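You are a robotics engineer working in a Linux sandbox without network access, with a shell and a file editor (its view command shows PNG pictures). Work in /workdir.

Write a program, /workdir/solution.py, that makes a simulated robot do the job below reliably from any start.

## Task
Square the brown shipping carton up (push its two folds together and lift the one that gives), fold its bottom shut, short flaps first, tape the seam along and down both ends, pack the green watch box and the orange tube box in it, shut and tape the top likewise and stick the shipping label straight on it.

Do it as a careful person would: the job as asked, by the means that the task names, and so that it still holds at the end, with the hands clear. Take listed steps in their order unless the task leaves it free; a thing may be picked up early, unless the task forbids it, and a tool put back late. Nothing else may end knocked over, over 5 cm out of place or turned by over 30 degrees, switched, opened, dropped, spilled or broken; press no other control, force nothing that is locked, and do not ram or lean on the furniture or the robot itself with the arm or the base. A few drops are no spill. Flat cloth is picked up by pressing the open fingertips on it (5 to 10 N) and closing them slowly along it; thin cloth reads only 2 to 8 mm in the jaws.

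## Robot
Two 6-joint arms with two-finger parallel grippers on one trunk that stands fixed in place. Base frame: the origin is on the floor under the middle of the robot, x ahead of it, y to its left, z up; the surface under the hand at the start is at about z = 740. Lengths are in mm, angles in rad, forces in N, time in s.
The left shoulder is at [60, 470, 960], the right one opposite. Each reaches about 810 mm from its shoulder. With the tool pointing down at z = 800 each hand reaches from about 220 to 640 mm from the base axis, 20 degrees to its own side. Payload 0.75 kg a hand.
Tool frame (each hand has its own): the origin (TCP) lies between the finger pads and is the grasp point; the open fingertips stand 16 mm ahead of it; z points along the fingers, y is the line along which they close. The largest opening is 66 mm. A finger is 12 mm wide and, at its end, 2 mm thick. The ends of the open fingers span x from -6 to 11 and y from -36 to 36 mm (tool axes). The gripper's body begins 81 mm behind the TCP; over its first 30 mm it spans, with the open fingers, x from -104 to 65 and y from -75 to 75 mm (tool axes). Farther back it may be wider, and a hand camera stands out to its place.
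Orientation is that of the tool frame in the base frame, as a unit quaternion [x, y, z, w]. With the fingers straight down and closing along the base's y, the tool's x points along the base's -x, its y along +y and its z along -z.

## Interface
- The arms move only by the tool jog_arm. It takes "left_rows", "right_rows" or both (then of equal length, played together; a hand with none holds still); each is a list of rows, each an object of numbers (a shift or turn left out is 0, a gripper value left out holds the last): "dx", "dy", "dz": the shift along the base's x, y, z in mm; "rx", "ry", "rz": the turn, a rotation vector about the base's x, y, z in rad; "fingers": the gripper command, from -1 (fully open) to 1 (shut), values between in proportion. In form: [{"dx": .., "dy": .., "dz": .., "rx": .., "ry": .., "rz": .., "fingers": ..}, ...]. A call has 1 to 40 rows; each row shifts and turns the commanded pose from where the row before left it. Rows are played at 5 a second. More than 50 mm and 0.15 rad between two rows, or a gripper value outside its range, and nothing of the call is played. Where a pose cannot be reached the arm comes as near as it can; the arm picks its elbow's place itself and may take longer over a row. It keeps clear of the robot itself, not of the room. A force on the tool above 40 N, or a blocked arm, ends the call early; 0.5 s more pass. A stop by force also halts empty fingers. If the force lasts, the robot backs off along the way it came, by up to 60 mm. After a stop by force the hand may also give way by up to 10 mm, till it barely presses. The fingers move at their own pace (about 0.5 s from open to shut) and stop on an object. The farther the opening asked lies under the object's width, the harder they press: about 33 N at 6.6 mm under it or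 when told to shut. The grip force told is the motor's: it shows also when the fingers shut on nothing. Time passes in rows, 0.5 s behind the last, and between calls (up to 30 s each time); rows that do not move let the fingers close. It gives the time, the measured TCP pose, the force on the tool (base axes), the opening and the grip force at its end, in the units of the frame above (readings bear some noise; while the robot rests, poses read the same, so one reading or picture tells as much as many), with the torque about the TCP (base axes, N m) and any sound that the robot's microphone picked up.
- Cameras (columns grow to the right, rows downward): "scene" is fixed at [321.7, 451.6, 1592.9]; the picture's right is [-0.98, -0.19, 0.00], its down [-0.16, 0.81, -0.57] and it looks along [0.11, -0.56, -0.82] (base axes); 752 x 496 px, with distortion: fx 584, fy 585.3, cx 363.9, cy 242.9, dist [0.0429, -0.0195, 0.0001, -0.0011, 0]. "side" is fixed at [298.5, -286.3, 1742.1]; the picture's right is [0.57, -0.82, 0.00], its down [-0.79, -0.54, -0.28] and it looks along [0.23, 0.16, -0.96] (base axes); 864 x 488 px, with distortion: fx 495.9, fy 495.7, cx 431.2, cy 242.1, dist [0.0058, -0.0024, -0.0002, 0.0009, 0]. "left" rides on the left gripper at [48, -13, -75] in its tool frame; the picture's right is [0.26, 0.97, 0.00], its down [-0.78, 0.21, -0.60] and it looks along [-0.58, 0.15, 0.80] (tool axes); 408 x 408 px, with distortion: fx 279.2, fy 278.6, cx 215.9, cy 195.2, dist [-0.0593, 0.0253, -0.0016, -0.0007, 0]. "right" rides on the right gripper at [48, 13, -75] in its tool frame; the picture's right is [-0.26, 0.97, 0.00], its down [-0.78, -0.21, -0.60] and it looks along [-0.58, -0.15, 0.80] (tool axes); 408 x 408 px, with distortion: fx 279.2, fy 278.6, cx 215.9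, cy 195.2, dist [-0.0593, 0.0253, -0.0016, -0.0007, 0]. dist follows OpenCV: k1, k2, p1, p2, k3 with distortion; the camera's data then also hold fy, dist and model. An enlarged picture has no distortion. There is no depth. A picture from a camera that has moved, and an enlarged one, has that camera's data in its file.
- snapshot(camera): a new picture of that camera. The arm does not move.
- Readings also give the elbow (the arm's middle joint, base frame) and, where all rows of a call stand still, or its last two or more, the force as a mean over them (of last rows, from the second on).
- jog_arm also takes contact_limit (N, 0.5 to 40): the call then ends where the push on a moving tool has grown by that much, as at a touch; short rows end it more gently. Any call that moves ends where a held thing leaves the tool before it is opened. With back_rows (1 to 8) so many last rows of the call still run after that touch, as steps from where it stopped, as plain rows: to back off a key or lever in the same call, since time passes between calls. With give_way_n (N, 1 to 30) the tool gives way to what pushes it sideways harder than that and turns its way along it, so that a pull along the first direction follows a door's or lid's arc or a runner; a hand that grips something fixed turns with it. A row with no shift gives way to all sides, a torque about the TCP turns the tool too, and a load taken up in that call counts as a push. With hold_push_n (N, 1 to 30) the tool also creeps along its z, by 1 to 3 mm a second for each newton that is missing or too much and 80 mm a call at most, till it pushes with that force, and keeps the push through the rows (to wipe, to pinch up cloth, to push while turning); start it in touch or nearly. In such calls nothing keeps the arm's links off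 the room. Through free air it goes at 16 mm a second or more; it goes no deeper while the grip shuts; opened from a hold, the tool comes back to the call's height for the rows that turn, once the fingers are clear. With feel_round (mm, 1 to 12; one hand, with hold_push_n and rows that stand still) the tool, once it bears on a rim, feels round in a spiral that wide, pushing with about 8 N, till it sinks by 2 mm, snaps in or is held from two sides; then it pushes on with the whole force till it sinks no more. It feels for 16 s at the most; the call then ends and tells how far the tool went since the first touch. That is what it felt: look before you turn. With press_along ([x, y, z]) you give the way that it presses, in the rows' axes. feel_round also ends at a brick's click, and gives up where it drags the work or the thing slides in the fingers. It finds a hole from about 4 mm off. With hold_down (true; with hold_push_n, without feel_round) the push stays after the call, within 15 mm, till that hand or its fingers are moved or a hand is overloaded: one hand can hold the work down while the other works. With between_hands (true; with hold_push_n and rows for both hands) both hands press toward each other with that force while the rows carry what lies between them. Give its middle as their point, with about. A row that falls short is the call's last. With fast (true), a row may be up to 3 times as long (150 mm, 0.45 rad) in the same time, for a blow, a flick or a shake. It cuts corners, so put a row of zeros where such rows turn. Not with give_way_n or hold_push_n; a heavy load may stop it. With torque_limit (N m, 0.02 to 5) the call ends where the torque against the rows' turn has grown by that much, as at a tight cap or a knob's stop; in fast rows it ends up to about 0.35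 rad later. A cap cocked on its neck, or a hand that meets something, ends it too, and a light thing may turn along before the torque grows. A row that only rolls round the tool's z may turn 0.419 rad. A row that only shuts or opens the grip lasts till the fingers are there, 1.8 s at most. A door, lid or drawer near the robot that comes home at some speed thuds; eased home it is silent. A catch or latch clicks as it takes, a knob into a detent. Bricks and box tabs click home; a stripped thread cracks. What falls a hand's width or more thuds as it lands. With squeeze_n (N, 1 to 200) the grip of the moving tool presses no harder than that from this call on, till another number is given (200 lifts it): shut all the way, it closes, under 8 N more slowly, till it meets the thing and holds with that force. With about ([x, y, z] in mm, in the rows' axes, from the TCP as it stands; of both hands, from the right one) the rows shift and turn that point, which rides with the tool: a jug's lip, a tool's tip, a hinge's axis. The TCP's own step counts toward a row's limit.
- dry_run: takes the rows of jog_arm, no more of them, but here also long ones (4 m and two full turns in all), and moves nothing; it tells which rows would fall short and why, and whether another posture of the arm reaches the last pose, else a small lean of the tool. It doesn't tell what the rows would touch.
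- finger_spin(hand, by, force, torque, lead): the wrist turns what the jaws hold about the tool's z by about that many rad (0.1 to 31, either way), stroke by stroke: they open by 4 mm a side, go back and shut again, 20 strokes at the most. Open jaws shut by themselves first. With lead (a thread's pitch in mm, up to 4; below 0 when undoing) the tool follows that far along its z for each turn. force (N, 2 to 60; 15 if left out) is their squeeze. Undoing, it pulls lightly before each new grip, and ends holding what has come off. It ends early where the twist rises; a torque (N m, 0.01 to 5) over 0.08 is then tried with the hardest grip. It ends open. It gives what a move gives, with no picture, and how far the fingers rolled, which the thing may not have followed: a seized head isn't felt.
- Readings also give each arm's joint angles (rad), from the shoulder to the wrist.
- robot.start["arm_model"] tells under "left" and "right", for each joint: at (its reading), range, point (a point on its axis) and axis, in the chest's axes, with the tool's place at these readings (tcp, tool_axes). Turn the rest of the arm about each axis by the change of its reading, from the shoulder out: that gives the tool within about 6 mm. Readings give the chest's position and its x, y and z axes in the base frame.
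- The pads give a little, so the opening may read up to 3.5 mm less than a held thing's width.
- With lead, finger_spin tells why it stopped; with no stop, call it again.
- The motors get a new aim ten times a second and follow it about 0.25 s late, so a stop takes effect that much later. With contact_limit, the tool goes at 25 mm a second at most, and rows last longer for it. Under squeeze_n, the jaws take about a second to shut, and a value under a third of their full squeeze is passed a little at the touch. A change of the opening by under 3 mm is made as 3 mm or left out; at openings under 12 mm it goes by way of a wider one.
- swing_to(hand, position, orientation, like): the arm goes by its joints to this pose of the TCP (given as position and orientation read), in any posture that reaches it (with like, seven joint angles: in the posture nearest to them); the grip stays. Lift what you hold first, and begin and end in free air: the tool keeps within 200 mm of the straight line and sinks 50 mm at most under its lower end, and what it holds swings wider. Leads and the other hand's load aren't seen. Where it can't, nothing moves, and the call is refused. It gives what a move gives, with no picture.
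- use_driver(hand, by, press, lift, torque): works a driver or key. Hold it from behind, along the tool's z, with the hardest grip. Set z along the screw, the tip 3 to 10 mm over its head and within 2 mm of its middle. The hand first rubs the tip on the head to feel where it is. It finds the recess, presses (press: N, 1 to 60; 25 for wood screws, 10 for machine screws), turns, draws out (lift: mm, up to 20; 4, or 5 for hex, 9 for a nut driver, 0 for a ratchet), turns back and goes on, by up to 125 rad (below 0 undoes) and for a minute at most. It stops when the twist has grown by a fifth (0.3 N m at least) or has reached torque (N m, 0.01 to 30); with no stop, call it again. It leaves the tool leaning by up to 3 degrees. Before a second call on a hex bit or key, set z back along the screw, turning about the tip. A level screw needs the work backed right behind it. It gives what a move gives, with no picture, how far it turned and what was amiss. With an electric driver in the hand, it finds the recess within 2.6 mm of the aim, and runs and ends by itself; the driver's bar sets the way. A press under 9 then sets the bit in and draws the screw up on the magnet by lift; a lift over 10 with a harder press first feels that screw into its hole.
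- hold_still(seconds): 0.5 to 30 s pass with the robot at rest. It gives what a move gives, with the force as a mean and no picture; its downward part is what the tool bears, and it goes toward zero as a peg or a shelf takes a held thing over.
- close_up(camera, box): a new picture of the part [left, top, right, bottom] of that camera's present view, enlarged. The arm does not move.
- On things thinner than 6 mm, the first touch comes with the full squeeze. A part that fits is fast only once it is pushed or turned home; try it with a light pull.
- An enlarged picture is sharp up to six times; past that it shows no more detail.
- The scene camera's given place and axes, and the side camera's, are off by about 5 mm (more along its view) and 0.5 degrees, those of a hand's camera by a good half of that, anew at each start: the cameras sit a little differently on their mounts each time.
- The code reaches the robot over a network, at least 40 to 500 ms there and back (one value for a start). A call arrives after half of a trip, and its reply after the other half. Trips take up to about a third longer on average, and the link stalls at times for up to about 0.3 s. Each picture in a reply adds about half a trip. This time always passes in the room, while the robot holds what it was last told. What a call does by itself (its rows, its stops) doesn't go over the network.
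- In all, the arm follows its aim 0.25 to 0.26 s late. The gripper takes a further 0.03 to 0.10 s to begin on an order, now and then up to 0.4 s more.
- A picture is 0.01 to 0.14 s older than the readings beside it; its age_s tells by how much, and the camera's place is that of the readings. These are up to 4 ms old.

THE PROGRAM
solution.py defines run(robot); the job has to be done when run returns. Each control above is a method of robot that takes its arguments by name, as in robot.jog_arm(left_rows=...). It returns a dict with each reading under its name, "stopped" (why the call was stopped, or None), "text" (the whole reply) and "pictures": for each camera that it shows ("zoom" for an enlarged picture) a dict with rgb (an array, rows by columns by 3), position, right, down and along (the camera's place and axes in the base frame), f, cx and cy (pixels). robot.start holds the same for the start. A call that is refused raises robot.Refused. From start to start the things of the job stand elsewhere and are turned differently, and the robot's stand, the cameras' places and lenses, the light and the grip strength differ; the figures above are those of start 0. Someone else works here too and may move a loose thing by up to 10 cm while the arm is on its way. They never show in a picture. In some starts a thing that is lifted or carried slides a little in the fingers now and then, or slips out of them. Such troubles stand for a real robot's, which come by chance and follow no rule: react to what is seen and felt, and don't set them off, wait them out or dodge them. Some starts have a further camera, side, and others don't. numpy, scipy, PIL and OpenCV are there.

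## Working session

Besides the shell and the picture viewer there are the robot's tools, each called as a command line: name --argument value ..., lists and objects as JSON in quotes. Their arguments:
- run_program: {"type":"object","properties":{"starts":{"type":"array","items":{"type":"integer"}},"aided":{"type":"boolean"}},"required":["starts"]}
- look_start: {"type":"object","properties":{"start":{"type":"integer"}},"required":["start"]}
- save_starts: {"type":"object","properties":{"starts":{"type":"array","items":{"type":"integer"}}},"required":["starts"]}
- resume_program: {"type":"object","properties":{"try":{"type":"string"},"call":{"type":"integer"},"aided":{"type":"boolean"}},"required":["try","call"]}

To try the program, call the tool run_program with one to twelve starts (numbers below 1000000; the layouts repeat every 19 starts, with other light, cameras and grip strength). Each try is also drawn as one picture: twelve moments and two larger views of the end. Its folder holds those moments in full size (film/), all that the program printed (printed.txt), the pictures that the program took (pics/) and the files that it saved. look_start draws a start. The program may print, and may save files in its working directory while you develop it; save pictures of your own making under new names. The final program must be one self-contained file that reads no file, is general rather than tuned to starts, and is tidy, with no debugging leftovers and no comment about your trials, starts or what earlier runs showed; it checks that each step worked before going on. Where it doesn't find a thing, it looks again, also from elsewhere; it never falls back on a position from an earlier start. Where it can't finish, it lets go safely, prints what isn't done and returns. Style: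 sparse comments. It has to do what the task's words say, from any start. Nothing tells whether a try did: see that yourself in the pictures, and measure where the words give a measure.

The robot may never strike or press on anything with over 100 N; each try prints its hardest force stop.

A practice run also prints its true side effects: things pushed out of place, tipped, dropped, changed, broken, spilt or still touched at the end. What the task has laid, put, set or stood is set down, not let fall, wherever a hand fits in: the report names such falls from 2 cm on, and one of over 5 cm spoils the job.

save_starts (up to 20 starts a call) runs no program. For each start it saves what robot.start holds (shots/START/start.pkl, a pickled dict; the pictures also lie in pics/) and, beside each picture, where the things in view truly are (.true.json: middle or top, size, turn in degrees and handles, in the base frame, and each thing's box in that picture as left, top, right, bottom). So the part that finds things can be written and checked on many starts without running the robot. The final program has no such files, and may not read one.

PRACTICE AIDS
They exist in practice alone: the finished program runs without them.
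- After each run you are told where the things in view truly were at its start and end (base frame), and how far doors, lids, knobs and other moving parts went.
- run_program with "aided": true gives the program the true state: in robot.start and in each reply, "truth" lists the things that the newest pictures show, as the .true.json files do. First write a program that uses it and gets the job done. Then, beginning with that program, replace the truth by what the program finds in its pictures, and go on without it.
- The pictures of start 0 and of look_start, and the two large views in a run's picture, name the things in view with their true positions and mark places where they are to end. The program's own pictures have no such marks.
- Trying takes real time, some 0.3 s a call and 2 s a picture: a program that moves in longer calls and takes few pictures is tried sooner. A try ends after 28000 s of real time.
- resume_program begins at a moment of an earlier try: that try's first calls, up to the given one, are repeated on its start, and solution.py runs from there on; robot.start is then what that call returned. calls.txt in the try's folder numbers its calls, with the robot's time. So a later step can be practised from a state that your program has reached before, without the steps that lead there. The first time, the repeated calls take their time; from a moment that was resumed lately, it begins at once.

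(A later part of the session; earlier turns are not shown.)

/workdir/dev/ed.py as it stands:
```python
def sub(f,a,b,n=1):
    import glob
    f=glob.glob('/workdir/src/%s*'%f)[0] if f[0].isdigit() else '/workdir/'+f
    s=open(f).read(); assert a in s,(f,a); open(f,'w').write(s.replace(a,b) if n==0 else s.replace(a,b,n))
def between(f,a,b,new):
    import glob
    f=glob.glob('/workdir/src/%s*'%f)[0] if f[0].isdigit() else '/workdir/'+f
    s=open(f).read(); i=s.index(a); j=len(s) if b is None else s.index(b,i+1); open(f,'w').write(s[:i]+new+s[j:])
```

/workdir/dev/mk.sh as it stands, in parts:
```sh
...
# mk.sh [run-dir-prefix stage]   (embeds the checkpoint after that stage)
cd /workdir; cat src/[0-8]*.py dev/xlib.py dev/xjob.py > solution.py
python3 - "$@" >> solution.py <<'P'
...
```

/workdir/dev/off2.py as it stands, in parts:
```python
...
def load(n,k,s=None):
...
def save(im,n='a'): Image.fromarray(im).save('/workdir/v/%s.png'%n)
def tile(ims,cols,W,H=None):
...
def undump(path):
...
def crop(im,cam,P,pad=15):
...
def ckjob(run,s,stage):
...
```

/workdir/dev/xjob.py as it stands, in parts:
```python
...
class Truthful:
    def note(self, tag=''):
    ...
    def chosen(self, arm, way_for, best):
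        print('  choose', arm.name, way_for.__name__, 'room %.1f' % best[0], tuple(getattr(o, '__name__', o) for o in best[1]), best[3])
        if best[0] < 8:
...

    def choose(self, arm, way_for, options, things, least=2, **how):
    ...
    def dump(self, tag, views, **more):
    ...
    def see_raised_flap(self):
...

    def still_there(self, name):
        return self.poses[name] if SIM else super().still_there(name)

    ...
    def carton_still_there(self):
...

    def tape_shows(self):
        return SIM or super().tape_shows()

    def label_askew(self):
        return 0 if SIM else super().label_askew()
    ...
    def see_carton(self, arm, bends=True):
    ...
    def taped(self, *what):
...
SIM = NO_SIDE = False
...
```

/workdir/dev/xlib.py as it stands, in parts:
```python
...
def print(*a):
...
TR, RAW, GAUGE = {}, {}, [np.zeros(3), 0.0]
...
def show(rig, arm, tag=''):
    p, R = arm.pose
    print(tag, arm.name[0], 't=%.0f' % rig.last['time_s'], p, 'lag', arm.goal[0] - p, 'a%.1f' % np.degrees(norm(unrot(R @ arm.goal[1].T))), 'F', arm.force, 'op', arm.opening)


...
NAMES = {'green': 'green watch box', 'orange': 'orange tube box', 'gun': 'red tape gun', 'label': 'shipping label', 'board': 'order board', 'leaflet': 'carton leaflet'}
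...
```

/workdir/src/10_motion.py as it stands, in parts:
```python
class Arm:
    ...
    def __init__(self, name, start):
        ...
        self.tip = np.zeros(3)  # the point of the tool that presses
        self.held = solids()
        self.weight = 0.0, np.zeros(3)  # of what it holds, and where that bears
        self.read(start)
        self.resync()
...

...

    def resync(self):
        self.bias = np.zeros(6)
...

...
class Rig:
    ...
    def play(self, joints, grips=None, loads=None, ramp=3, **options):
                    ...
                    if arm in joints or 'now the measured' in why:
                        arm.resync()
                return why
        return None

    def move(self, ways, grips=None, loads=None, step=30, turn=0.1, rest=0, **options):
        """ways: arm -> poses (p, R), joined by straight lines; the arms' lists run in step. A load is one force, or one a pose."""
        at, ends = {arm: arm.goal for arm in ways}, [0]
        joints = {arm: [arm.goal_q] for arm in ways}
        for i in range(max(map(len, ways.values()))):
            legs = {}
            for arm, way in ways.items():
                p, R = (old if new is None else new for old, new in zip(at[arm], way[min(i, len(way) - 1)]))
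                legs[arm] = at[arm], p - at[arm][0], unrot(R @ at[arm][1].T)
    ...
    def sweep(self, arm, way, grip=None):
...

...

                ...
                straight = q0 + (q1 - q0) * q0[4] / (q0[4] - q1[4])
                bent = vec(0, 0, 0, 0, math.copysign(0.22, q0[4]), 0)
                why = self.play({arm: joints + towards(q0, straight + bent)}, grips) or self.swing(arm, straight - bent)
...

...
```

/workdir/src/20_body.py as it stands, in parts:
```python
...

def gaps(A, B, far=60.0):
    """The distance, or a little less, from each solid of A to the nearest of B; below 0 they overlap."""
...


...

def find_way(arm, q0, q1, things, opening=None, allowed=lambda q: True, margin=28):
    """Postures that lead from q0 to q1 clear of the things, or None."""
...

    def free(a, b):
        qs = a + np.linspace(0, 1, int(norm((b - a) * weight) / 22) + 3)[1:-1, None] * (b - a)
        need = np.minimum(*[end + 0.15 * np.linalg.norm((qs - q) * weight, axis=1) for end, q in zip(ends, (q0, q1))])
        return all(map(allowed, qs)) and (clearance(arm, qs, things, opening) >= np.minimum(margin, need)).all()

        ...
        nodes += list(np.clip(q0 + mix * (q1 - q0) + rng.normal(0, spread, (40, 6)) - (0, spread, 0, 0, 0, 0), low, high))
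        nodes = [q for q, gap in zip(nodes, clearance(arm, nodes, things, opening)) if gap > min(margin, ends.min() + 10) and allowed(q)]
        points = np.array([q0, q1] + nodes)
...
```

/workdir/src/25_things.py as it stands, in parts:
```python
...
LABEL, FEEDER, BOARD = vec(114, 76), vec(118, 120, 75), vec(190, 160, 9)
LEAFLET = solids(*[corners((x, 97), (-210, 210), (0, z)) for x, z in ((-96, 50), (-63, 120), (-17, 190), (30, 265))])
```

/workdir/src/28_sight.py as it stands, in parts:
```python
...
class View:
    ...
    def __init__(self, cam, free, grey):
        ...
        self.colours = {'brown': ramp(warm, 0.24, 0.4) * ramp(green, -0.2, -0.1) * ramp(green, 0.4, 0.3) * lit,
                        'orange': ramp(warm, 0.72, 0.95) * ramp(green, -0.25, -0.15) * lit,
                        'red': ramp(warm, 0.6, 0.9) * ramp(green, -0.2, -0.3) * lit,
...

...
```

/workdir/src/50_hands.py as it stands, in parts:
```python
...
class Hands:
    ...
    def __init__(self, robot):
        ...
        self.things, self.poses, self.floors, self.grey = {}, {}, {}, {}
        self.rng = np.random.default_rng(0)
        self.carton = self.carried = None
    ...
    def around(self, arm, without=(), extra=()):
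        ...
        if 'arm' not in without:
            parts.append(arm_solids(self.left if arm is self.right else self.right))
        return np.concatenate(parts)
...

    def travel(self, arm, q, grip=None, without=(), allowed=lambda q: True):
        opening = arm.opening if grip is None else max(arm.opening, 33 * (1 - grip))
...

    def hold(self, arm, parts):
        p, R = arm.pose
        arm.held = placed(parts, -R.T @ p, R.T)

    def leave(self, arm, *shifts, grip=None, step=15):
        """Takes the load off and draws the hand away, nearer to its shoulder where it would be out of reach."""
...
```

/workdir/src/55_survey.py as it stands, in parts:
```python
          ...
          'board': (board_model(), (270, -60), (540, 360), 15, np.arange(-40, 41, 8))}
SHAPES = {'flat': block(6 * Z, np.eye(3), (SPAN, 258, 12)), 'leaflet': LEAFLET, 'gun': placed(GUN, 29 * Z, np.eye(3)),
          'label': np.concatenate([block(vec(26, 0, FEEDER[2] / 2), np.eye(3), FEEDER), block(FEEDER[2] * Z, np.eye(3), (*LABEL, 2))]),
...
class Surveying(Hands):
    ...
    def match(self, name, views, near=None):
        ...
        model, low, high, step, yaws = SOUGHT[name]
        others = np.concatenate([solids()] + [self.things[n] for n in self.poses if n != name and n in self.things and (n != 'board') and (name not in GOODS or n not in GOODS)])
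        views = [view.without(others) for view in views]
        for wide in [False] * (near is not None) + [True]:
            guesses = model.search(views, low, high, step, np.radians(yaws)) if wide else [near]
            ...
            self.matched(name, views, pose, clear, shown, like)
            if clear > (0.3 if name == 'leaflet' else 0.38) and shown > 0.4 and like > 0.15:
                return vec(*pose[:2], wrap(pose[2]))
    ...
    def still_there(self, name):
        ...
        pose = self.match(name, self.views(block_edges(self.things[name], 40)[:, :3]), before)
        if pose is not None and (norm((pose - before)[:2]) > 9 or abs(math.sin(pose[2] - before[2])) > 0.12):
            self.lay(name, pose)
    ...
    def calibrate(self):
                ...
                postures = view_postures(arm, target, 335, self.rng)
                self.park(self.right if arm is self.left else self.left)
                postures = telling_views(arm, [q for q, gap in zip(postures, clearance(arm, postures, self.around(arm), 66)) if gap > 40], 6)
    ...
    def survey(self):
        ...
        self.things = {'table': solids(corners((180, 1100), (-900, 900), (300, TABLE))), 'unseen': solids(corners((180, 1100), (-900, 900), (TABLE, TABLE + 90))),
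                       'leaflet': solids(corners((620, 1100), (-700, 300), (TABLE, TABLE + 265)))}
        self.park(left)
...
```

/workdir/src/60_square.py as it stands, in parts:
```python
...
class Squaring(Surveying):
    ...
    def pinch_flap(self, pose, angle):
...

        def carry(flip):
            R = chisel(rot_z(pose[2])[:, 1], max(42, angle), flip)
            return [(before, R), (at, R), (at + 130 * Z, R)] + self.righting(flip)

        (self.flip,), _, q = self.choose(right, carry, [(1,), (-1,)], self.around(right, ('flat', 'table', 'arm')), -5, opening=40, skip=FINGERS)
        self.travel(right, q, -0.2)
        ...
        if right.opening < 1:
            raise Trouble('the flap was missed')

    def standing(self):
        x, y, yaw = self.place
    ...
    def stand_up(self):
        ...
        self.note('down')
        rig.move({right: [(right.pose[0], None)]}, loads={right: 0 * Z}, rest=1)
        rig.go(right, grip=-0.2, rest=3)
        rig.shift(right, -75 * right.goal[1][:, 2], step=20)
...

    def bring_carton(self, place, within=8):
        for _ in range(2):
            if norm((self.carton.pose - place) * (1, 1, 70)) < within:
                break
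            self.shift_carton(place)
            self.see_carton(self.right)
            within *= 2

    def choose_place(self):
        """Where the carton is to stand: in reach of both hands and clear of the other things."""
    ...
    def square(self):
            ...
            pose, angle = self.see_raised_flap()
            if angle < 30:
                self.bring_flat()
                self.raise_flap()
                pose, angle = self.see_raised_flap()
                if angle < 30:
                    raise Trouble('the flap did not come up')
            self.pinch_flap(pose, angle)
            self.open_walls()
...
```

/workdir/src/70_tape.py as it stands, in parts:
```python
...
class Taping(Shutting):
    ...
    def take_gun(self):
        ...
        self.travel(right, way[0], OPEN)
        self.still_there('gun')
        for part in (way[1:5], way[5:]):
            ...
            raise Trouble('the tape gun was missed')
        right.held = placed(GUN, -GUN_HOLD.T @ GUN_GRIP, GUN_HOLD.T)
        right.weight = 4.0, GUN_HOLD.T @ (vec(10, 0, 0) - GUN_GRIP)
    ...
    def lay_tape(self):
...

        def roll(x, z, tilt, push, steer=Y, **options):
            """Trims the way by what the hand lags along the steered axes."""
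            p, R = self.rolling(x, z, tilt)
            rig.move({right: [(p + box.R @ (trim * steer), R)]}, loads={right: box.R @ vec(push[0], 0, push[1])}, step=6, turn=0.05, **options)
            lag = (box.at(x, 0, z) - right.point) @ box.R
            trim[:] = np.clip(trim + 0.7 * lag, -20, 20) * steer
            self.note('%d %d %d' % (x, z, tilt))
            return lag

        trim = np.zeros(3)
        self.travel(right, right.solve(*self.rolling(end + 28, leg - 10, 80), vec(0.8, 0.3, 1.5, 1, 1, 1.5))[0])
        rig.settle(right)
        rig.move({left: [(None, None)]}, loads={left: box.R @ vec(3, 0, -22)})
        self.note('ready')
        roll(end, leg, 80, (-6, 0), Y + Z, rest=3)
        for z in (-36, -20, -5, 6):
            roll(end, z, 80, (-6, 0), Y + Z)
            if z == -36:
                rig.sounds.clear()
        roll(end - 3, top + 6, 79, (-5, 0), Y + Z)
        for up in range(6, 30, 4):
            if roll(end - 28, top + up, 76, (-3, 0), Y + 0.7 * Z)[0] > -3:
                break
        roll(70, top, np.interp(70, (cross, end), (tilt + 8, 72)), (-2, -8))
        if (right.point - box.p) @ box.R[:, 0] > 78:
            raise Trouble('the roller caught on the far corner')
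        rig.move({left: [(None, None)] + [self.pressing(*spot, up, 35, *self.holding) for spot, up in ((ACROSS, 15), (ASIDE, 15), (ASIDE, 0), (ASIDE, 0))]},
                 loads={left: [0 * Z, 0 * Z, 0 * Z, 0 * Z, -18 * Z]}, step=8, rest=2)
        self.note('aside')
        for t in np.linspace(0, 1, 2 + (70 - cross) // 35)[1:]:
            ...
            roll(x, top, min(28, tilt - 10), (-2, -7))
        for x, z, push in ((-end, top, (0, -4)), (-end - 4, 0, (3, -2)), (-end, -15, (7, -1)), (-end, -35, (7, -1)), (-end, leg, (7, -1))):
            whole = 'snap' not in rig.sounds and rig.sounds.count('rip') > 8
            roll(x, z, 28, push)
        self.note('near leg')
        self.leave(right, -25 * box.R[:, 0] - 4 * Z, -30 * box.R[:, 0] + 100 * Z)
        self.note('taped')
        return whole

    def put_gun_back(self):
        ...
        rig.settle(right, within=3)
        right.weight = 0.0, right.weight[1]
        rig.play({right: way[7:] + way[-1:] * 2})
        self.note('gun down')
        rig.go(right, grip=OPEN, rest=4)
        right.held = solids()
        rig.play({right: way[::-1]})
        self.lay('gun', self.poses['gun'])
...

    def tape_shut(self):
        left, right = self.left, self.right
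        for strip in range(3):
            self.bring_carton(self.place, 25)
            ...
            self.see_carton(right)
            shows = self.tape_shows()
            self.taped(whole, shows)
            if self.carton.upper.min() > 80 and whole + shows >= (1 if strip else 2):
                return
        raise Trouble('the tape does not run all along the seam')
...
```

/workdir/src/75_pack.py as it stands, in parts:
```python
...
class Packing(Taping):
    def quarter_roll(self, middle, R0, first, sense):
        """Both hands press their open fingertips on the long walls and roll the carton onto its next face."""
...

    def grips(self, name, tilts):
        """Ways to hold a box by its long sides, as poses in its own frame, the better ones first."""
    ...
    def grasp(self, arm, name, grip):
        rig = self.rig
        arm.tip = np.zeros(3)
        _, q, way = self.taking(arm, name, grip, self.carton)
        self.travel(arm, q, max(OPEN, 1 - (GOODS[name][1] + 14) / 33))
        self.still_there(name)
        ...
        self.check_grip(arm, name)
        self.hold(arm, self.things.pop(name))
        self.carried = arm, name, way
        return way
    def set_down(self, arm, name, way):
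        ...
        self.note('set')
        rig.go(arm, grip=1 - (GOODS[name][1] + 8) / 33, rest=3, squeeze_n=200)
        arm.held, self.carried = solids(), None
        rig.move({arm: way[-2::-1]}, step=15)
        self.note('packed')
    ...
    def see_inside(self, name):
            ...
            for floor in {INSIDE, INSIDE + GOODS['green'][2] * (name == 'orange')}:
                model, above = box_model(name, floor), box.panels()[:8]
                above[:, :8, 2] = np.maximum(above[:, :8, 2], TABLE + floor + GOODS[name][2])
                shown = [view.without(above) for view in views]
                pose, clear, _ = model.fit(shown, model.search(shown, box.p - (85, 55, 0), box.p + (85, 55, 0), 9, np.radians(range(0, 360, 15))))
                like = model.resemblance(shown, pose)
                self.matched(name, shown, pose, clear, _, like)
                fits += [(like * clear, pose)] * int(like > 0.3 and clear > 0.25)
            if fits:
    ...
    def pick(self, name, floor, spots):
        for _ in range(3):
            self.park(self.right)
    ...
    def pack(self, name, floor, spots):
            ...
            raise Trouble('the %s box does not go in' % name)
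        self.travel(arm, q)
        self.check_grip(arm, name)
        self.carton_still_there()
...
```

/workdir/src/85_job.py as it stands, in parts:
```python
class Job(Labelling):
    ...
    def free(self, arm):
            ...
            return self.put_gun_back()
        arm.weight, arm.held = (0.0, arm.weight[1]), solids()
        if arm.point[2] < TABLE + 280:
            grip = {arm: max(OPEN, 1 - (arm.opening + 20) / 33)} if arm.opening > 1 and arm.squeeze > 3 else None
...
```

```bash
cd /workdir
python3 - <<'E'
exec(open('/workdir/dev/ed.py').read())
# --- planner
sub('20',"def find_way(arm, q0, q1, things, opening=None, allowed=lambda q: True, margin=28):","def find_way(arm, q0, q1, things, opening, margin):")
sub('20',"[end + 0.15 * np.linalg.norm(","[end + margin / 190 * np.linalg.norm(")
sub('20',"return all(map(allowed, qs)) and (clearance","return (clearance")
sub('20',"np.random.default_rng(0)","np.random.default_rng(margin)")
sub('20'," and allowed(q)]","]")
between('50',"    def travel(","    def leave(",'''    def other(self, arm):
        return self.left if arm is self.right else self.right

    def travel(self, arm, q, grip=None):
        for _ in range(3):
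            opening, things = arm.opening if grip is None else max(arm.opening, 33 * (1 - grip)), self.around(arm)
            way = next(filter(None, (find_way(arm, arm.goal_q, q, things, opening, margin) for margin in (28, 18, 10))), None)
            if way is None:
                raise Trouble('no free way for the %s hand' % arm.name)
            why = self.rig.sweep(arm, way, grip)
            if not why and abs(arm.q - q).max() < 0.2:
                return
            if why and why != 'out of reach':
                break
        raise Trouble('the %s hand was held up (%s)' % (arm.name, why))

''')
sub('50',"arm_solids(self.left if arm is self.right else self.right)","arm_solids(self.other(arm))")
sub('55',"self.park(self.right if arm is self.left else self.left)","self.park(self.other(arm))")
sub('10',"math.copysign(0.22, q0[4])","math.copysign(0.28, q0[4])")
# --- held things
sub('10','''        self.held = solids()
        self.weight = 0.0, np.zeros(3)  # of what it holds, and where that bears
''','''        self.let_go()
''')
sub('10','''    def resync(self):''','''    def take(self, parts=solids()):
        """From now on the hand carries these solids, given in its own frame."""
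        self.held, self.width = parts, self.opening

    def let_go(self):
        self.held, self.width = solids(), 0.0
        self.weight = 0.0, np.zeros(3)  # of what it holds, and where that bears

    def resync(self):''')
sub('10','''                        arm.resync()
                return why
        return None
''','''                        arm.resync()
            self.check_loads()
            if why:
                return why
        return None

    def check_loads(self):
        for arm in self.arms.values():
            if arm.opening < 0.4 * arm.width:
                arm.let_go()
                raise Trouble('something slipped out of the %s hand' % arm.name)
''')
sub('10','''            arm.resync()
        return reply['stopped']''','''            arm.resync()
        self.check_loads()
        return reply['stopped']''')
# --- leaflet
sub('25',"LEAFLET = solids(*[corners((x, 97), (-210, 210), (0, z)) for x, z in ((-96, 50), (-63, 120), (-17, 190), (30, 265))])",
'''

def leaflet_solids(half=210):
    return solids(*[corners((x, 97), (-half, half), (0, z)) for x, z in ((-96, 50), (-63, 120), (-17, 190), (30, 265))])''')
sub('55',"'leaflet': LEAFLET","'leaflet': leaflet_solids()")
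sub('55',"solids(corners((620, 1100), (-700, 300), (TABLE, TABLE + 265)))","placed(leaflet_solids(500), vec(725, -200, TABLE), np.eye(3))")
sub('55',"if clear > (0.3 if name == 'leaflet' else 0.38) and shown > 0.4 and like > 0.15:","if shown > 0.4 and (clear > 0.3 and like > 0.05 if name == 'leaflet' else clear > 0.38 and like > 0.15):")
sub('55','''    def still_there(self, name):''','''    def still_there(self, name, within=9):''')
sub('55',"(norm((pose - before)[:2]) > 9 or abs(math.sin(pose[2] - before[2])) > 0.12)","(norm((pose - before)[:2]) > within or abs(math.sin(pose[2] - before[2])) > within / 75)")
sub('dev/xjob.py','''    def still_there(self, name):
        return self.poses[name] if SIM else super().still_there(name)''','''    def still_there(self, name, within=9):
        return self.poses[name] if SIM else super().still_there(name, within)''')
# --- squaring
sub('60','''        def carry(flip):
            R = chisel(rot_z(pose[2])[:, 1], max(42, angle), flip)''','''        def carry(flip, steeper):
            R = chisel(rot_z(pose[2])[:, 1], max(42, angle) + steeper, flip)''')
sub('60',"(self.flip,), _, q = self.choose(right, carry, [(1,), (-1,)], self.around(right, ('flat', 'table', 'arm')), -5, opening=40, skip=FINGERS)",
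"(self.flip, _), _, q = self.choose(right, carry, [(f, s) for s in (0, 7) for f in (1, -1)], self.around(right, ('flat', 'table', 'arm')), -8,\n                                           opening=40, skip=FINGERS, enough=4)")
sub('60','''            raise Trouble('the flap was missed')
''','''            raise Trouble('the flap was missed')
        right.take()
''')
sub('60','''        rig.move({right: [(right.pose[0], None)]}, loads={right: 0 * Z}, rest=1)
''','''        right.let_go()
        rig.move({right: [(right.pose[0], None)]}, loads={right: 0 * Z}, rest=1)
''')
sub('60','''            if angle < 30:
                self.bring_flat()
                self.raise_flap()
                pose, angle = self.see_raised_flap()
                if angle < 30:
                    raise Trouble('the flap did not come up')
''','''            for _ in range(2):
                if angle < 33:
                    self.bring_flat()
                    self.raise_flap()
                    pose, angle = self.see_raised_flap()
            if angle < 27:
                raise Trouble('the flap did not come up')
''')
sub('60','''    def bring_carton(self, place, within=8):
        for _ in range(2):
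            if norm((self.carton.pose - place) * (1, 1, 70)) < within:
                break
            self.shift_carton(place)
''','''    def clasp(self, way_for, across):
        """Both hands press their open fingertips on the long walls, lift the carton, carry it along their ways and set it down."""
        rig, left, right = self.rig, self.left, self.right
        ways = {}
        for arm in (left, right):
            arm.tip = TIP
            _, ways[arm], q = self.choose(arm, functools.partial(way_for, arm.side), [(1,), (-1,)], self.around(arm, ('carton', 'bulk', 'arm')), opening=66)
            self.travel(arm, q, OPEN)
        if self.carton:
            self.carton_still_there()
        rig.settle(left, right)

        def part(i, j, squeeze, **options):
            rig.move({arm: way[i:j] for arm, way in ways.items()}, loads={left: -squeeze * across, right: squeeze * across}, **options)

        part(1, 2, 0, step=8)
        part(1, 2, 10, rest=3)
        self.note('squeezed')
        part(2, -2, 10, step=12)
        self.note('over')
        part(-2, -1, 10, step=5, rest=2)
        self.note('down')
        part(-2, -1, 0, rest=3)
        part(-1, None, 0, step=10)

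    def carry_carton(self, place):
        box, goal = self.carton, self.carton.moved(place)

        def carry(side, flip):
            return [with_point(TIP, at.at(0, side * (SHORT / 2 + CARD + off), up - 22), fork(-side * at.R[:, 1], 12, flip))
                    for at, up, off in ((box, 0, 32), (box, 0, 1), (box, 8, 1), (goal, 8, 1), (goal, 0, 1), (goal, 0, 32))]

        self.clasp(carry, box.R[:, 1])
        self.carton = goal
        self.park(self.left)

    def bring_carton(self, place, within=8):
        for _ in range(2):
            shut = self.carton.upper[RIGHT] > 30
            if norm((self.carton.pose - place) * (1, 1, 70)) < within + 15 * shut:
                break
            (self.carry_carton if shut else self.shift_carton)(place)
''')
between('75',"    def quarter_roll(","    def grips(",'''    def quarter_roll(self, middle, R0, first):
        """Rolls the carton onto its next face, away from the robot."""
        half = vec(LONG / 2 + CARD, SHORT / 2 + CARD, (HEIGHT + FLAP + CARD) / 2)
        goal, turn = vec(*self.place[:2], 0), wrap(self.place[2] - math.atan2(R0[1, 0], R0[0, 0]))
        steps = [(0, 0, 32), (0, 0, 1)] + [(t, 18, 1) for t in np.linspace(0, 1, 7)] + [(1, 0, 1), (1, 0, 32)]

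        def roll(side, flip):
            way = []
            for t, up, off in steps:
                angle = (t + (not first)) * math.pi / 2
                R = rot_z(t * turn) @ R0 @ rot_y(angle)
                centre = (middle + t * (goal - middle)) * (1, 1, 0) + (TABLE + abs(R[2]) @ half + up) * Z
                a = rad(8) * math.cos(angle)
                hand = frame(R @ vec(0, -side * math.cos(a), -math.sin(a)), R[:, 0] * flip * (side if first else -side))
                way.append(with_point(TIP, centre + R @ vec(-35, side * (half[1] + off), 45 if first else -24), hand))
            return way

        self.clasp(roll, R0[:, 1])
        self.things['bulk'] = block(goal + (TABLE + 108) * Z, rot_z(self.place[2]), (186, 157, 217))

    def turn_over(self):
        x, y, yaw = self.place
        if self.carton and self.carton.lower[LEFT] < 45:
            self.quarter_roll(self.carton.p, self.carton.R, True)
            self.carton = None
        if not self.carton:
            self.quarter_roll(vec(x, y, 0), rot_z(yaw), False)
            del self.things['bulk']
            self.carton = Carton(vec(x, y, TABLE + HEIGHT + 2), rot_z(yaw), 0, (0, 0, 0, 0), (90, 90, 90, 90))
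            self.note('turned')
        self.park(self.left)
        self.see_carton(self.right)

''')
sub('dev/xjob.py',"way_for.__name__","getattr(way_for, 'func', way_for).__name__")
# --- packing
sub('75','''        arm.tip = np.zeros(3)
        _, q, way = self.taking(''','''        arm.tip = np.zeros(3)
        self.park(self.other(arm))
        _, q, way = self.taking(''')
sub('75',"        self.hold(arm, self.things.pop(name))\n","        p, R = arm.pose\n        arm.take(placed(self.things.pop(name), -R.T @ p, R.T))\n")
sub('75','''        rig.go(arm, grip=1 - (GOODS[name][1] + 8) / 33, rest=3, squeeze_n=200)
        arm.held, self.carried = solids(), None
''','''        arm.let_go()
        self.carried = None
        rig.go(arm, grip=1 - (GOODS[name][1] + 8) / 33, rest=3, squeeze_n=200)
''')
sub('75','''        self.travel(arm, q)
        self.check_grip''','''        self.park(self.other(arm))
        self.travel(arm, q)
        self.check_grip''')
# --- tape
sub('70',"self.still_there('gun')","self.still_there('gun', 14)")
sub('70',"right.held = placed(GUN, -GUN_HOLD.T @ GUN_GRIP, GUN_HOLD.T)","right.take(placed(GUN, -GUN_HOLD.T @ GUN_GRIP, GUN_HOLD.T))")
between('70',"        def roll(x, z","        rig.move({left: [(None, None)] + [self.pressing",'''        def roll(x, z, tilt, push, steer=Y, **options):
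            """Trims the way by what the hand lags along the steered axes, and tells where the roller has got to."""
            p, R = self.rolling(x, z, tilt)
            rig.move({right: [(p + box.R @ (trim * steer), R)]}, loads={right: box.R @ vec(push[0], 0, push[1])}, step=6, turn=0.05, **options)
            at = (right.point - box.p) @ box.R
            trim[:] = np.clip(trim + 0.7 * (vec(x, 0, z) - at), -20, 20) * steer
            self.note('%d %d %d' % (x, z, tilt))
            return at

        trim = np.zeros(3)
        self.travel(right, right.solve(*self.rolling(end + 28, leg - 10, 80), vec(0.8, 0.3, 1.5, 1, 1, 1.5))[0])
        rig.settle(right)
        rig.move({left: [(None, None)]}, loads={left: box.R @ vec(3, 0, -22)})
        self.note('ready')
        roll(end, leg, 80, (-6, 0), Y + Z, rest=3)
        roll(end, -36, 80, (-6, 0), Y + Z)
        rig.sounds.clear()
        wall = roll(end, -20, 80, (-6, 0), Y + Z)[0]
        if wall < end - 18:
            raise Trouble('the roller does not meet the far wall')
        for z in (-5, 6):
            roll(end, z, 80, (-6, 0), Y + Z)
        at, up = roll(end - 3, top + 5, 79, (-5, 0), Y + Z), 5
        while at[0] > wall - 17 and up < 28:
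            at, up = roll(wall - 8, top + up, 77, (-3, 0), Y + 0.7 * Z), up + 4
        roll(wall - 10, top, 75, (-3, -8))
        if roll(70, top, np.interp(70, (cross, end), (tilt + 8, 72)), (-2, -8))[0] > 78:
            raise Trouble('the roller caught on the far corner')
''')
between('70',"        for x, z, push in ((-end, top","        self.note('near leg')",'''        roll(-end - 5, top, 28, (0, -4))
        for out in (5, 10, 15, 20):
            if roll(-end - out, -10, 28, (0, -2))[2] < -9:
                break
        roll(-end, -18, 28, (7, -1))
        whole = 'snap' not in rig.sounds and rig.sounds.count('rip') > 3
        roll(-end, -35, 28, (7, -1))
        x, _, z = roll(-end, leg, 28, (7, -1))
''')
sub('70',"        return whole\n","        return whole and x < -100 and z < leg + 10\n")
sub('70',"right.weight = 0.0, right.weight[1]\n","right.let_go()\n")
sub('70',"        right.held = solids()\n","")
between('70',"    def tape_shows(","    def tape_shut(","")
sub('70','''            shows = self.tape_shows()
            self.taped(whole, shows)
            if self.carton.upper.min() > 80 and whole + shows >= (1 if strip else 2):
''','''            self.taped(whole)
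            if whole and self.carton.upper.min() > 80:
''')
sub('70',"for strip in range(3):","for _ in range(3):")
sub('dev/xjob.py','''    def tape_shows(self):
        return SIM or super().tape_shows()

''','')
sub('85',"        arm.weight, arm.held = (0.0, arm.weight[1]), solids()\n","        arm.let_go()\n")
sub('85',"tries=3","tries=4")
E
cat src/80_*; grep -n "without=\|self.hold(\|\.held" src/[5-8]* | cut -c1-150
```

```text
LABEL_HELD, LABEL_ASIDE = 12.0, 38.0


def label_grip(P, d, pitch, turn, flip):
    """The pads lie square to the label; the hand may come in from a side."""
    return with_point(TIP, P, chisel(d, pitch, flip) @ rot_y(flip * rad(turn)))


class Labelling(Packing):
    def lowering(self, turn, flip):
        """The label's far end touches first, and the rest follows."""
        d, far = self.carton.R[:, 0], self.carton.at(LABEL[0] / 2, LABEL_ASIDE, CARD)
        steps = ((45, 54, 40), (45, 54, 0), (42, 45, 0), (38, 30, 0), (36, 15, 0), (36, 7, 0))
        return [label_grip(far - (LABEL[0] - LABEL_HELD) * pointing(d, slope) + up * Z, d, pitch, turn, flip) for pitch, slope, up in steps]

    def take_label(self):
        rig, left = self.rig, self.left
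        pose = self.find('label', left, 1, 300)
        pinch, d = on_table(pose, vec(LABEL_HELD - LABEL[0] / 2, 0, FEEDER[2])), rot_z(pose[2])[:, 0]

        def peel(tilt, turn, flip):
            p, R = label_grip(pinch, d, tilt, turn, flip)
            before = p - 32 * unit(R[:, 2] * (1, 1, 0))
            way = [label_grip(pinch + s * (0.2 * d + 0.7 * Z), d, pitch, turn, flip) for s, pitch in ((25, 35), (130, 45), (170, 45))]
            return [(before + 45 * Z, R), (before, R), (p, R)] + way

        grips = [(turn, flip) for turn in (0, -15, -8, -22, -30, 8, -38) for flip in (1, -1) if left.posture(self.lowering(turn, flip))[1] > 0.02]
        option, way, q = self.choose(left, peel, [(tilt, *grip) for tilt in (15, 24) for grip in grips],
                                     self.around(left, ('label',), [self.things['label'][:1]]), opening=[24] * 3 + [0] * 3, enough=10)
        left.tip = TIP
        self.travel(left, q, 1 - 24 / 33)
        self.still_there('label')
        for pose in way[1:3]:
            rig.move({left: [pose]}, step=12)
            rig.settle(left)
        self.note('at label')
        rig.go(left, grip=SHUT, rest=4)
        self.note('pinched')
        rig.move({left: way[3:]}, step=8, turn=0.06)
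        self.note('peeled')
        self.hold(left, block(left.point + 55 * pointing(d, 54), chisel(d, 54), (LABEL[1], 12, LABEL[0] - 14)))
        return option[1:]

    def lay_label(self, option):
        rig, left, right = self.rig, self.left, self.right
        self.see_carton(right, False)
        box, way = self.carton, self.lowering(*option)
        self.travel(left, min(left.postures(way), key=lambda t: abs(t[0] - left.goal_q).sum() + 20 * (t[1] < 0))[0])
        rig.settle(left)
        self.note('laying')
        for pose in way[1:]:
            rig.move({left: [pose]}, step=6)
            rig.settle(left, tries=1)
        left.held = solids()
        self.note('laying')

        def press(heading, flip, x=35, over=40):
            return [with_point(TIP, box.at(x, LABEL_ASIDE, CARD + up), fork(box.heading(heading), 75, flip)) for up in (over, 0)]

        right.tip = TIP
        option, pressing, q = self.choose(right, press, [(h, f) for h in (90, 120, 150) for f in (1, -1)], self.around(right, ('carton',)), opening=0)
        self.travel(right, q, SHUT)
        rig.move({right: pressing[1:]}, loads={right: -10 * Z}, step=8, rest=3)
        rig.go(left, grip=0.6, rest=3)
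        rig.shift(left, -30 * box.R[:, 0] + 2 * Z, step=5)
        self.note('laying')
        self.leave(left, 60 * Z - 30 * box.R[:, 0])
        self.park(left)
        for x in (0, -38):
            rig.move({right: [(right.goal[0] + 12 * Z, None)]}, loads={right: 0 * Z})
            rig.move({right: press(*option, x, 12)}, loads={right: [0 * Z, -10 * Z]}, step=8, rest=3)
        self.leave(right, 60 * Z)
        self.note('laying')

    def label_askew(self):
        """The label's angle to the seam in degrees, or None if it is not on the carton."""
        box = self.carton
        model = label_model(box.p[2] + CARD - TABLE)
        for attempt in range(2):
            self.watch(self.right, self.carton_points(), 350, attempt > 0)
            views = self.views(self.carton_points())
            pose, clear, shown = model.fit(views, model.search(views, box.p - 70, box.p + 70, 10, box.yaw + np.radians(range(-40, 41, 8))), 15)
            like = model.resemblance(views, pose)
            self.matched('label', views, pose, clear, shown, like)
            if clear > 0.3 and like > 0.2:
                return math.degrees(wrap(pose[2] - box.yaw))
        return None

    def label(self):
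        if 'label' not in self.tried or self.label_askew() is None:
            self.park(self.right)
            option = self.take_label()
            self.tried.add('label')
            self.lay_label(option)
        askew = self.label_askew()
        self.planned(('askew', askew))
        if askew is None or abs(askew) > 8:
            raise Trouble('the label does not lie straight on the carton')
src/50_hands.py:19:    def around(self, arm, without=(), extra=()):
src/55_survey.py:41:            self.travel(arm, postures[max(worth, key=worth.get)], None if len(arm.held) else OPEN)
src/75_pack.py:72:        size, held, tried = GOODS[name], arm.held, []
src/75_pack.py:73:        arm.held = placed(block(np.zeros(3), np.eye(3), size), -grip[1].T @ grip[0], grip[1].T)
src/75_pack.py:77:            tried.append((*self.rate(arm, way, carton.panels()[:8], size[1] + 6, enough=10), way, arm.held))
src/75_pack.py:78:        arm.held = held
src/75_pack.py:197:        room, q, way, arm.held = self.putting(arm, name, self.grip, self.carton, floor, spots(arm))
src/80_label.py:43:        self.hold(left, block(left.point + 55 * pointing(d, 54), chisel(d, 54), (LABEL[1], 12, LABEL[0] - 14)))
src/80_label.py:56:        left.held = solids()
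src/85_job.py:33:        empty = [arm for arm in (self.left, self.right) if not len(arm.held)]
```

```bash
cd /workdir && python3 - <<'E'
exec(open('/workdir/dev/ed.py').read())
sub('50',"    def leave(",'''    def hold(self, arm, parts):
        p, R = arm.pose
        arm.take(placed(parts, -R.T @ p, R.T))

    def leave(''')
sub('75',"        p, R = arm.pose\n        arm.take(placed(self.things.pop(name), -R.T @ p, R.T))\n","        self.hold(arm, self.things.pop(name))\n")
sub('10',"if arm.opening < 0.4 * arm.width:","if arm.opening < 0.4 * arm.width - 0.3:")
sub('80',"left.held = solids()","left.let_go()")
sub('20',"def gaps(A, B",'''def above(parts, z):
    parts = parts.copy()
    parts[:, :8, 2] = np.maximum(parts[:, :8, 2], z)
    return parts


def gaps(A, B''')
sub('75','''                model, above = box_model(name, floor), box.panels()[:8]
                above[:, :8, 2] = np.maximum(above[:, :8, 2], TABLE + floor + GOODS[name][2])
                shown = [view.without(above) for view in views]
''','''                model = box_model(name, floor)
                shown = [view.without(above(box.panels()[:8], TABLE + floor + GOODS[name][2])) for view in views]
''')
sub('55','''        others = np.concatenate([solids()] + [self.things[n] for n in self.poses if n != name and n in self.things and (n != 'board') and (name not in GOODS or n not in GOODS)])
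        views = [view.without(others) for view in views]
''','''        others = [self.things[n] for n in self.poses if n in self.things and n not in (name, 'board') and not {n, name} <= set(GOODS)]
        others.append(above(self.carton.panels(), TABLE + 45) if self.carton else solids())
        views = [view.without(np.concatenate(others)) for view in views]
''')
sub('28',"'orange': ramp(warm, 0.72, 0.95) *","'orange': ramp(warm + 0.75 * np.minimum(light + 0.4, 0), 0.64, 0.76) *")
E
cat > /tmp/b1.py <<'E'
exec(open('/workdir/dev/off2.py').read())
import re
name=sys.argv[1]; run=sys.argv[2]; NAMES = {'green': 'green watch box', 'orange': 'orange tube box','gun':'red tape gun'}
from multiprocessing import Pool
def truecarton(TR):
    try:
        t=lambda n,k: vec(*TR['carton '+n][k]); f,b=vec(*TR['carton']['centre']),t('back wall','centre')
        if abs(t('left wall','axis')[2])<0.7: return None
        ex=t('left wall','pivot')-t('back wall','pivot'); up=(f+b)[2]/2<810; a=lambda n: TR.get('carton '+n+' flap',{}).get('now',0)
        return Carton((f+b)/2+53*Z,rot_z(math.atan(ex[1]/ex[0])),0,[a(w+(' top' if up else ' bottom')) for w in (('right','front','left','back') if up else ('left','front','right','back'))],[90*up]*4)
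    except KeyError: return None
def one(f):
    d=undump(f); TR=d['TR']; t=TR.get(NAMES[name])
    if not t: return None
    c=truecarton(TR); tp=vec(*t['centre'][:2],rad(t['yaw']))
    if c and abs((vec(*t['centre'])-c.p)@c.R)[1]<80 and abs((vec(*t['centre'])-c.p)@c.R)[0]<105:
        floor=round(t['centre'][2]-TABLE-GOODS[name][2]/2); model=box_model(name,floor); V=d['views']
        if name=='orange' and dict(V[0].__dict__) is None: return None
        pose,clear,shown=model.fit(V,model.search(V,c.p-(85,55,0),c.p+(85,55,0),9,np.radians(range(0,360,15)))); like=model.resemblance(V,pose)
        return f,'in',like>0.3 and clear>0.25,norm((pose-tp)[:2]),abs((np.degrees(pose[2]-tp[2])+90)%180-90),clear,shown,like
    j=Job.__new__(Job); j.things,j.poses,j.floors,j.carton=d['things'],d['poses'],{},c; log=[]
    j.matched=lambda *a: log.append(a[2:])
    r=j.match(name,d['views'],d['poses'].get(name)); pose,clear,shown,like=log[-1]
    return f,'out',r is not None,norm((pose-tp)[:2]),abs((np.degrees(pose[2]-tp[2])+90)%180-90),clear,shown,like
R=[r for r in Pool(2).map(one,sorted(glob.glob('/workdir/runs/%s*/d*_%s.pkl'%(run,name)))) if r]
for w in ('out','in'):
    S=[r for r in R if r[1]==w]; good=[r for r in S if r[2] and r[3]<8 and r[4]<6]
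    if not S: continue
    print(w,len(S),'good',len(good),'err %.1f %.1f'%tuple(np.mean([r[3:5] for r in good],0)),'clear',np.percentile([r[5] for r in good],[0,10,50]).round(2).tolist(),'like',np.percentile([r[7] for r in good],[0,10,50]).round(2).tolist())
    for r in S:
        if r not in good: print('  ',re.search(r'start\d+/d\d+',r[0])[0],r[2],'%.0fmm %.0fdeg clear %.2f shown %.1f like %.2f'%r[3:])
E
export OMP_NUM_THREADS=1; for n in green orange gun; do echo $n; python3 /tmp/b1.py $n 057; done
```

```text
green
orange
gunTraceback (most recent call last):
  File "/tmp/b1.py", line 1, in <module>
    exec(open('/workdir/dev/off2.py').read())
    ~~~~^^^^^^^^^^^^^^^^^^^^^^^^^^^^^^^^^^^^^
  File "<string>", line 2, in <module>
  File "<string>", line 122, in <module>
  File "<string>", line 155, in Arm
NameError: name 'solids' is not defined
Traceback (most recent call last):
  File "/tmp/b1.py", line 1, in <module>
    exec(open('/workdir/dev/off2.py').read())
    ~~~~^^^^^^^^^^^^^^^^^^^^^^^^^^^^^^^^^^^^^
  File "<string>", line 2, in <module>
  File "<string>", line 122, in <module>
  File "<string>", line 155, in Arm
NameError: name 'solids' is not defined
Traceback (most recent call last):
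  File "/tmp/b1.py", line 1, in <module>
    exec(open('/workdir/dev/off2.py').read())
    ~~~~^^^^^^^^^^^^^^^^^^^^^^^^^^^^^^^^^^^^^
  File "<string>", line 2, in <module>
  File "<string>", line 122, in <module>
  File "<string>", line 155, in Arm
NameError: name 'solids' is not defined
```

```bash
cd /workdir && python3 - <<'E'
exec(open('/workdir/dev/ed.py').read())
sub('10',"def take(self, parts=solids()):","def take(self, parts):")
sub('60',"right.take()","right.take(solids())")
E
export OMP_NUM_THREADS=1; for n in green orange gun; do echo $n; python3 /tmp/b1.py $n 057; done
```

```text
green
out 74 good 74 err 2.3 0.4 clear [0.42, 0.47, 0.55] like [0.64, 0.67, 0.88]
in 6 good 6 err 1.2 0.5 clear [0.5, 0.53, 0.59] like [0.85, 0.87, 0.92]
orange
out 39 good 35 err 1.5 0.5 clear [0.42, 0.44, 0.55] like [0.15, 0.16, 0.35]
   start16/d052 True 11mm 1deg clear 0.43 shown 1.0 like 0.59
   start16/d053 True 11mm 1deg clear 0.43 shown 1.0 like 0.59
   start3/d009 False 2mm 0deg clear 0.43 shown 2.0 like 0.15
   start5/d012 False 1mm 0deg clear 0.52 shown 2.6 like 0.14
in 18 good 18 err 0.8 0.6 clear [0.48, 0.53, 0.61] like [0.43, 0.44, 0.65]
gun
out 80 good 71 err 4.7 1.4 clear [0.38, 0.44, 0.54] like [0.31, 0.78, 0.91]
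   start15/d073 False 8mm 5deg clear 0.37 shown 2.1 like 0.77
   start15/d074 False 8mm 5deg clear 0.37 shown 2.1 like 0.77
   start16/d071 True 8mm 7deg clear 0.41 shown 1.9 like 0.86
   start2/d078 True 8mm 6deg clear 0.43 shown 2.3 like 0.81
   start5/d038 True 9mm 5deg clear 0.41 shown 1.7 like 0.91
   start5/d039 True 9mm 5deg clear 0.41 shown 1.7 like 0.91
   start6/d030 True 9mm 7deg clear 0.51 shown 0.7 like 0.98
   start6/d037 False 6mm 1deg clear 0.58 shown 0.3 like 1.00
   start6/d038 False 6mm 1deg clear 0.58 shown 0.3 like 1.00
```

```bash
cd /workdir && cat > /tmp/b2.py <<'E'
exec(open('/workdir/dev/off2.py').read())
ims=[]
for f in sys.argv[1:]:
    d=undump(glob.glob('/workdir/runs/057_%s*'%f)[0]); t=d['TR']['orange tube box']; P=vec(*t['centre'])+corners((-60,60),(-60,60),(-20,20))
    for v in d['views'][:3]:
        im=(v.cam.rgb*np.where(v.free>0,1,0.5)[...,None]).astype(np.uint8); m=np.dstack([v.colours['orange'],v.colours['white']*.6,v.colours['card']])
        ims.append(np.vstack([crop(im,v.cam,P,5),crop((255*m).astype(np.uint8),v.cam,P,5)]))
        B=rot_z(rad(t['yaw']))
        print(f,[np.median([sample(v.tones[...,k],v.cam.project(vec(*t['centre'])+grid((-45,45),y,19,4)@B.T)) for k in range(3)],1).round(2).tolist() for y in ((7,16),(-16,-7))])
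        ims[-1]=cv2.resize(ims[-1],None,fx=400/ims[-1].shape[0],fy=400/ims[-1].shape[0])
save(tile(ims,len(ims),200,400))
E
python3 /tmp/b2.py start5/d012 start3/d009 start16/d052
```

```text
start5/d012 [[0.3499999940395355, 0.07999999821186066, -0.05999999865889549], [0.019999999552965164, 0.03999999910593033, 0.07999999821186066]]
start5/d012 [[0.47999998927116394, 0.05000000074505806, -0.019999999552965164], [0.03999999910593033, 0.019999999552965164, 0.20000000298023224]]
start5/d012 [[0.3799999952316284, 0.03999999910593033, 0.10000000149011612], [0.019999999552965164, 0.019999999552965164, 0.25999999046325684]]
start3/d009 [[0.36000001430511475, 0.07999999821186066, -0.05999999865889549], [0.019999999552965164, 0.03999999910593033, 0.1599999964237213]]
start3/d009 [[0.30000001192092896, 0.029999999329447746, 0.27000001072883606], [0.05000000074505806, 0.009999999776482582, 0.3700000047683716]]
start16/d052 [[0.7400000095367432, -0.009999999776482582, -0.2199999988079071], [0.15000000596046448, 0.0, -0.10000000149011612]]
start16/d052 [[0.46000000834465027, 0.0, 0.0], [0.12999999523162842, 0.0, 0.0]]
```

View /workdir/v/a.png

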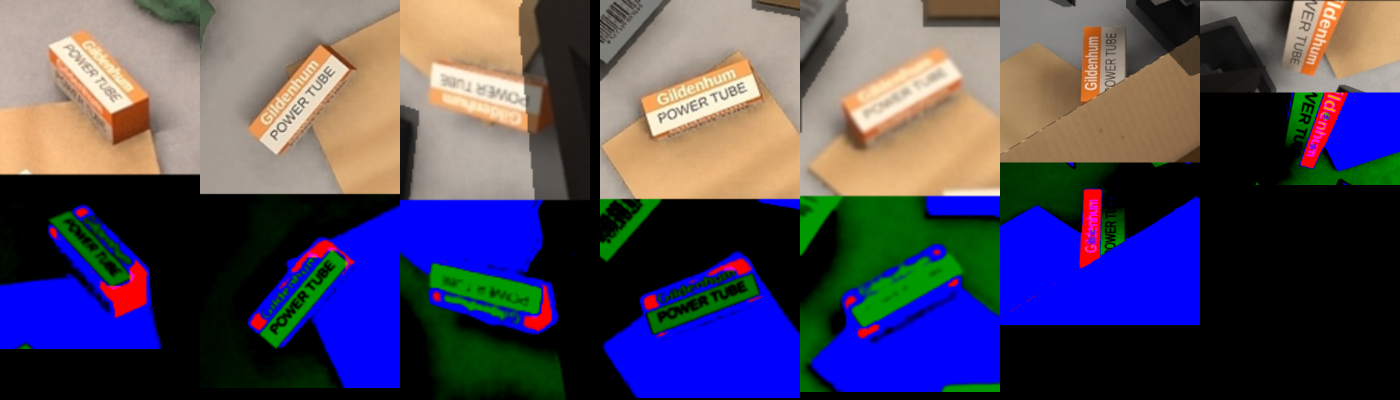

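```bash
cd /workdir && python3 - <<'E'
exec(open('/workdir/dev/ed.py').read())
sub('55',"if shown > 0.4 and (clear > 0.3 and like > 0.05 if name == 'leaflet' else clear > 0.38 and like > 0.15):","if shown > 0.4 and clear > (0.3 if name == 'leaflet' else 0.38) and like > (0.06 if name in ('leaflet', 'orange') else 0.15):")
sub('75',"int(like > 0.3 and clear > 0.25)","int(like > 0.15 and clear > 0.36)")
E
cat > /tmp/c1.py <<'E'
exec(open('/workdir/dev/off2.py').read())
from multiprocessing import Pool
def one(f):
    d=undump(f)
    if d['arm'] or not d['true']: return None
    box=Carton(**d['prior']); V=d['views']; rng=np.random.default_rng(len(f)+int(f[-14:-11])); out=[]
    if not V: return None
    for s in (0,20,50,100):
        a=rng.uniform(0,6.3); b=box.moved(box.pose+s*vec(math.cos(a),math.sin(a),rng.normal()*0.002)); m=carton_model(b)
        p0,c0,s0=m.fit(V,[b.pose],5); p1,c1,s1=m.fit(V,[b.pose],27)
        out.append((c0,s0,m.resemblance(V,p0),c1,s1,norm((p1-b.pose)*(1,1,100)),m.resemblance(V,p1)))
    return f,norm((Carton(**d['true']).pose-box.pose)*(1,1,100)),out
R=[r for r in Pool(2).map(one,sorted(glob.glob('/workdir/runs/057*/d*_carton.pkl'))) if r]
pickle.dump(R,open('/tmp/c1.pkl','wb'))
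E
OMP_NUM_THREADS=1 python3 /tmp/c1.py; cat > /tmp/c2.py <<'E'
import pickle,numpy as np
np.set_printoptions(precision=2,suppress=True,linewidth=200)
R=pickle.load(open('/tmp/c1.pkl','rb')); A=np.array([r[2] for r in R if r[1]<8]); print(len(R),A.shape)
c0,s0,l0,c1,s1,d,l1=np.moveaxis(A,2,0)
for n,v in (('c0',c0),('s0',s0),('l0',l0),('gain',c1-c0)): print(n,[np.percentile(v[:,k],[0,2,10,50,90,100]).round(2).tolist() for k in range(4)])
for n,r in (('old',(s1>0.5)&((c1<0.2)|(d>10))),('A',(s0>0.8)&((c0<0.2)|(l0<0.4))|(d>10)&(c1>0.3)&(c1-c0>0.06)),('B',(s0>0.5)&(l0<0.5)|(s0>1)&(c0<0.24)|(d>10)&(c1>0.3)&(c1-c0>0.06))): print(n,r.mean(0))
E
python3 /tmp/c2.py
```

```text
161 (160, 4, 7)
c0 [[0.26, 0.29, 0.38, 0.45, 0.48, 0.53], [-0.0, 0.03, 0.05, 0.12, 0.19, 0.34], [-0.08, -0.07, -0.06, -0.01, 0.06, 0.17], [-0.1, -0.1, -0.08, -0.03, 0.0, 0.14]]
s0 [[0.64, 0.67, 0.9, 1.45, 2.0, 2.44], [0.64, 0.7, 0.9, 1.44, 2.01, 2.46], [0.48, 0.7, 0.88, 1.44, 2.07, 2.51], [0.44, 0.53, 0.81, 1.47, 2.16, 2.56]]
l0 [[0.31, 0.4, 0.53, 0.72, 0.92, 0.97], [-1.09, -0.4, -0.07, 0.35, 0.63, 0.96], [-1.89, -1.21, -0.95, -0.4, 0.23, 0.88], [-2.35, -1.99, -1.61, -0.96, -0.21, 0.41]]
gain [[-0.26, -0.21, -0.01, -0.0, 0.01, 0.03], [0.05, 0.14, 0.23, 0.31, 0.4, 0.47], [-0.06, 0.04, 0.1, 0.38, 0.5, 0.53], [-0.08, -0.06, -0.01, 0.05, 0.12, 0.24]]
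old [0.03 1.   1.   1.  ]
A [0.03 0.99 0.95 0.91]
B [0.07 0.99 0.99 0.98]
```

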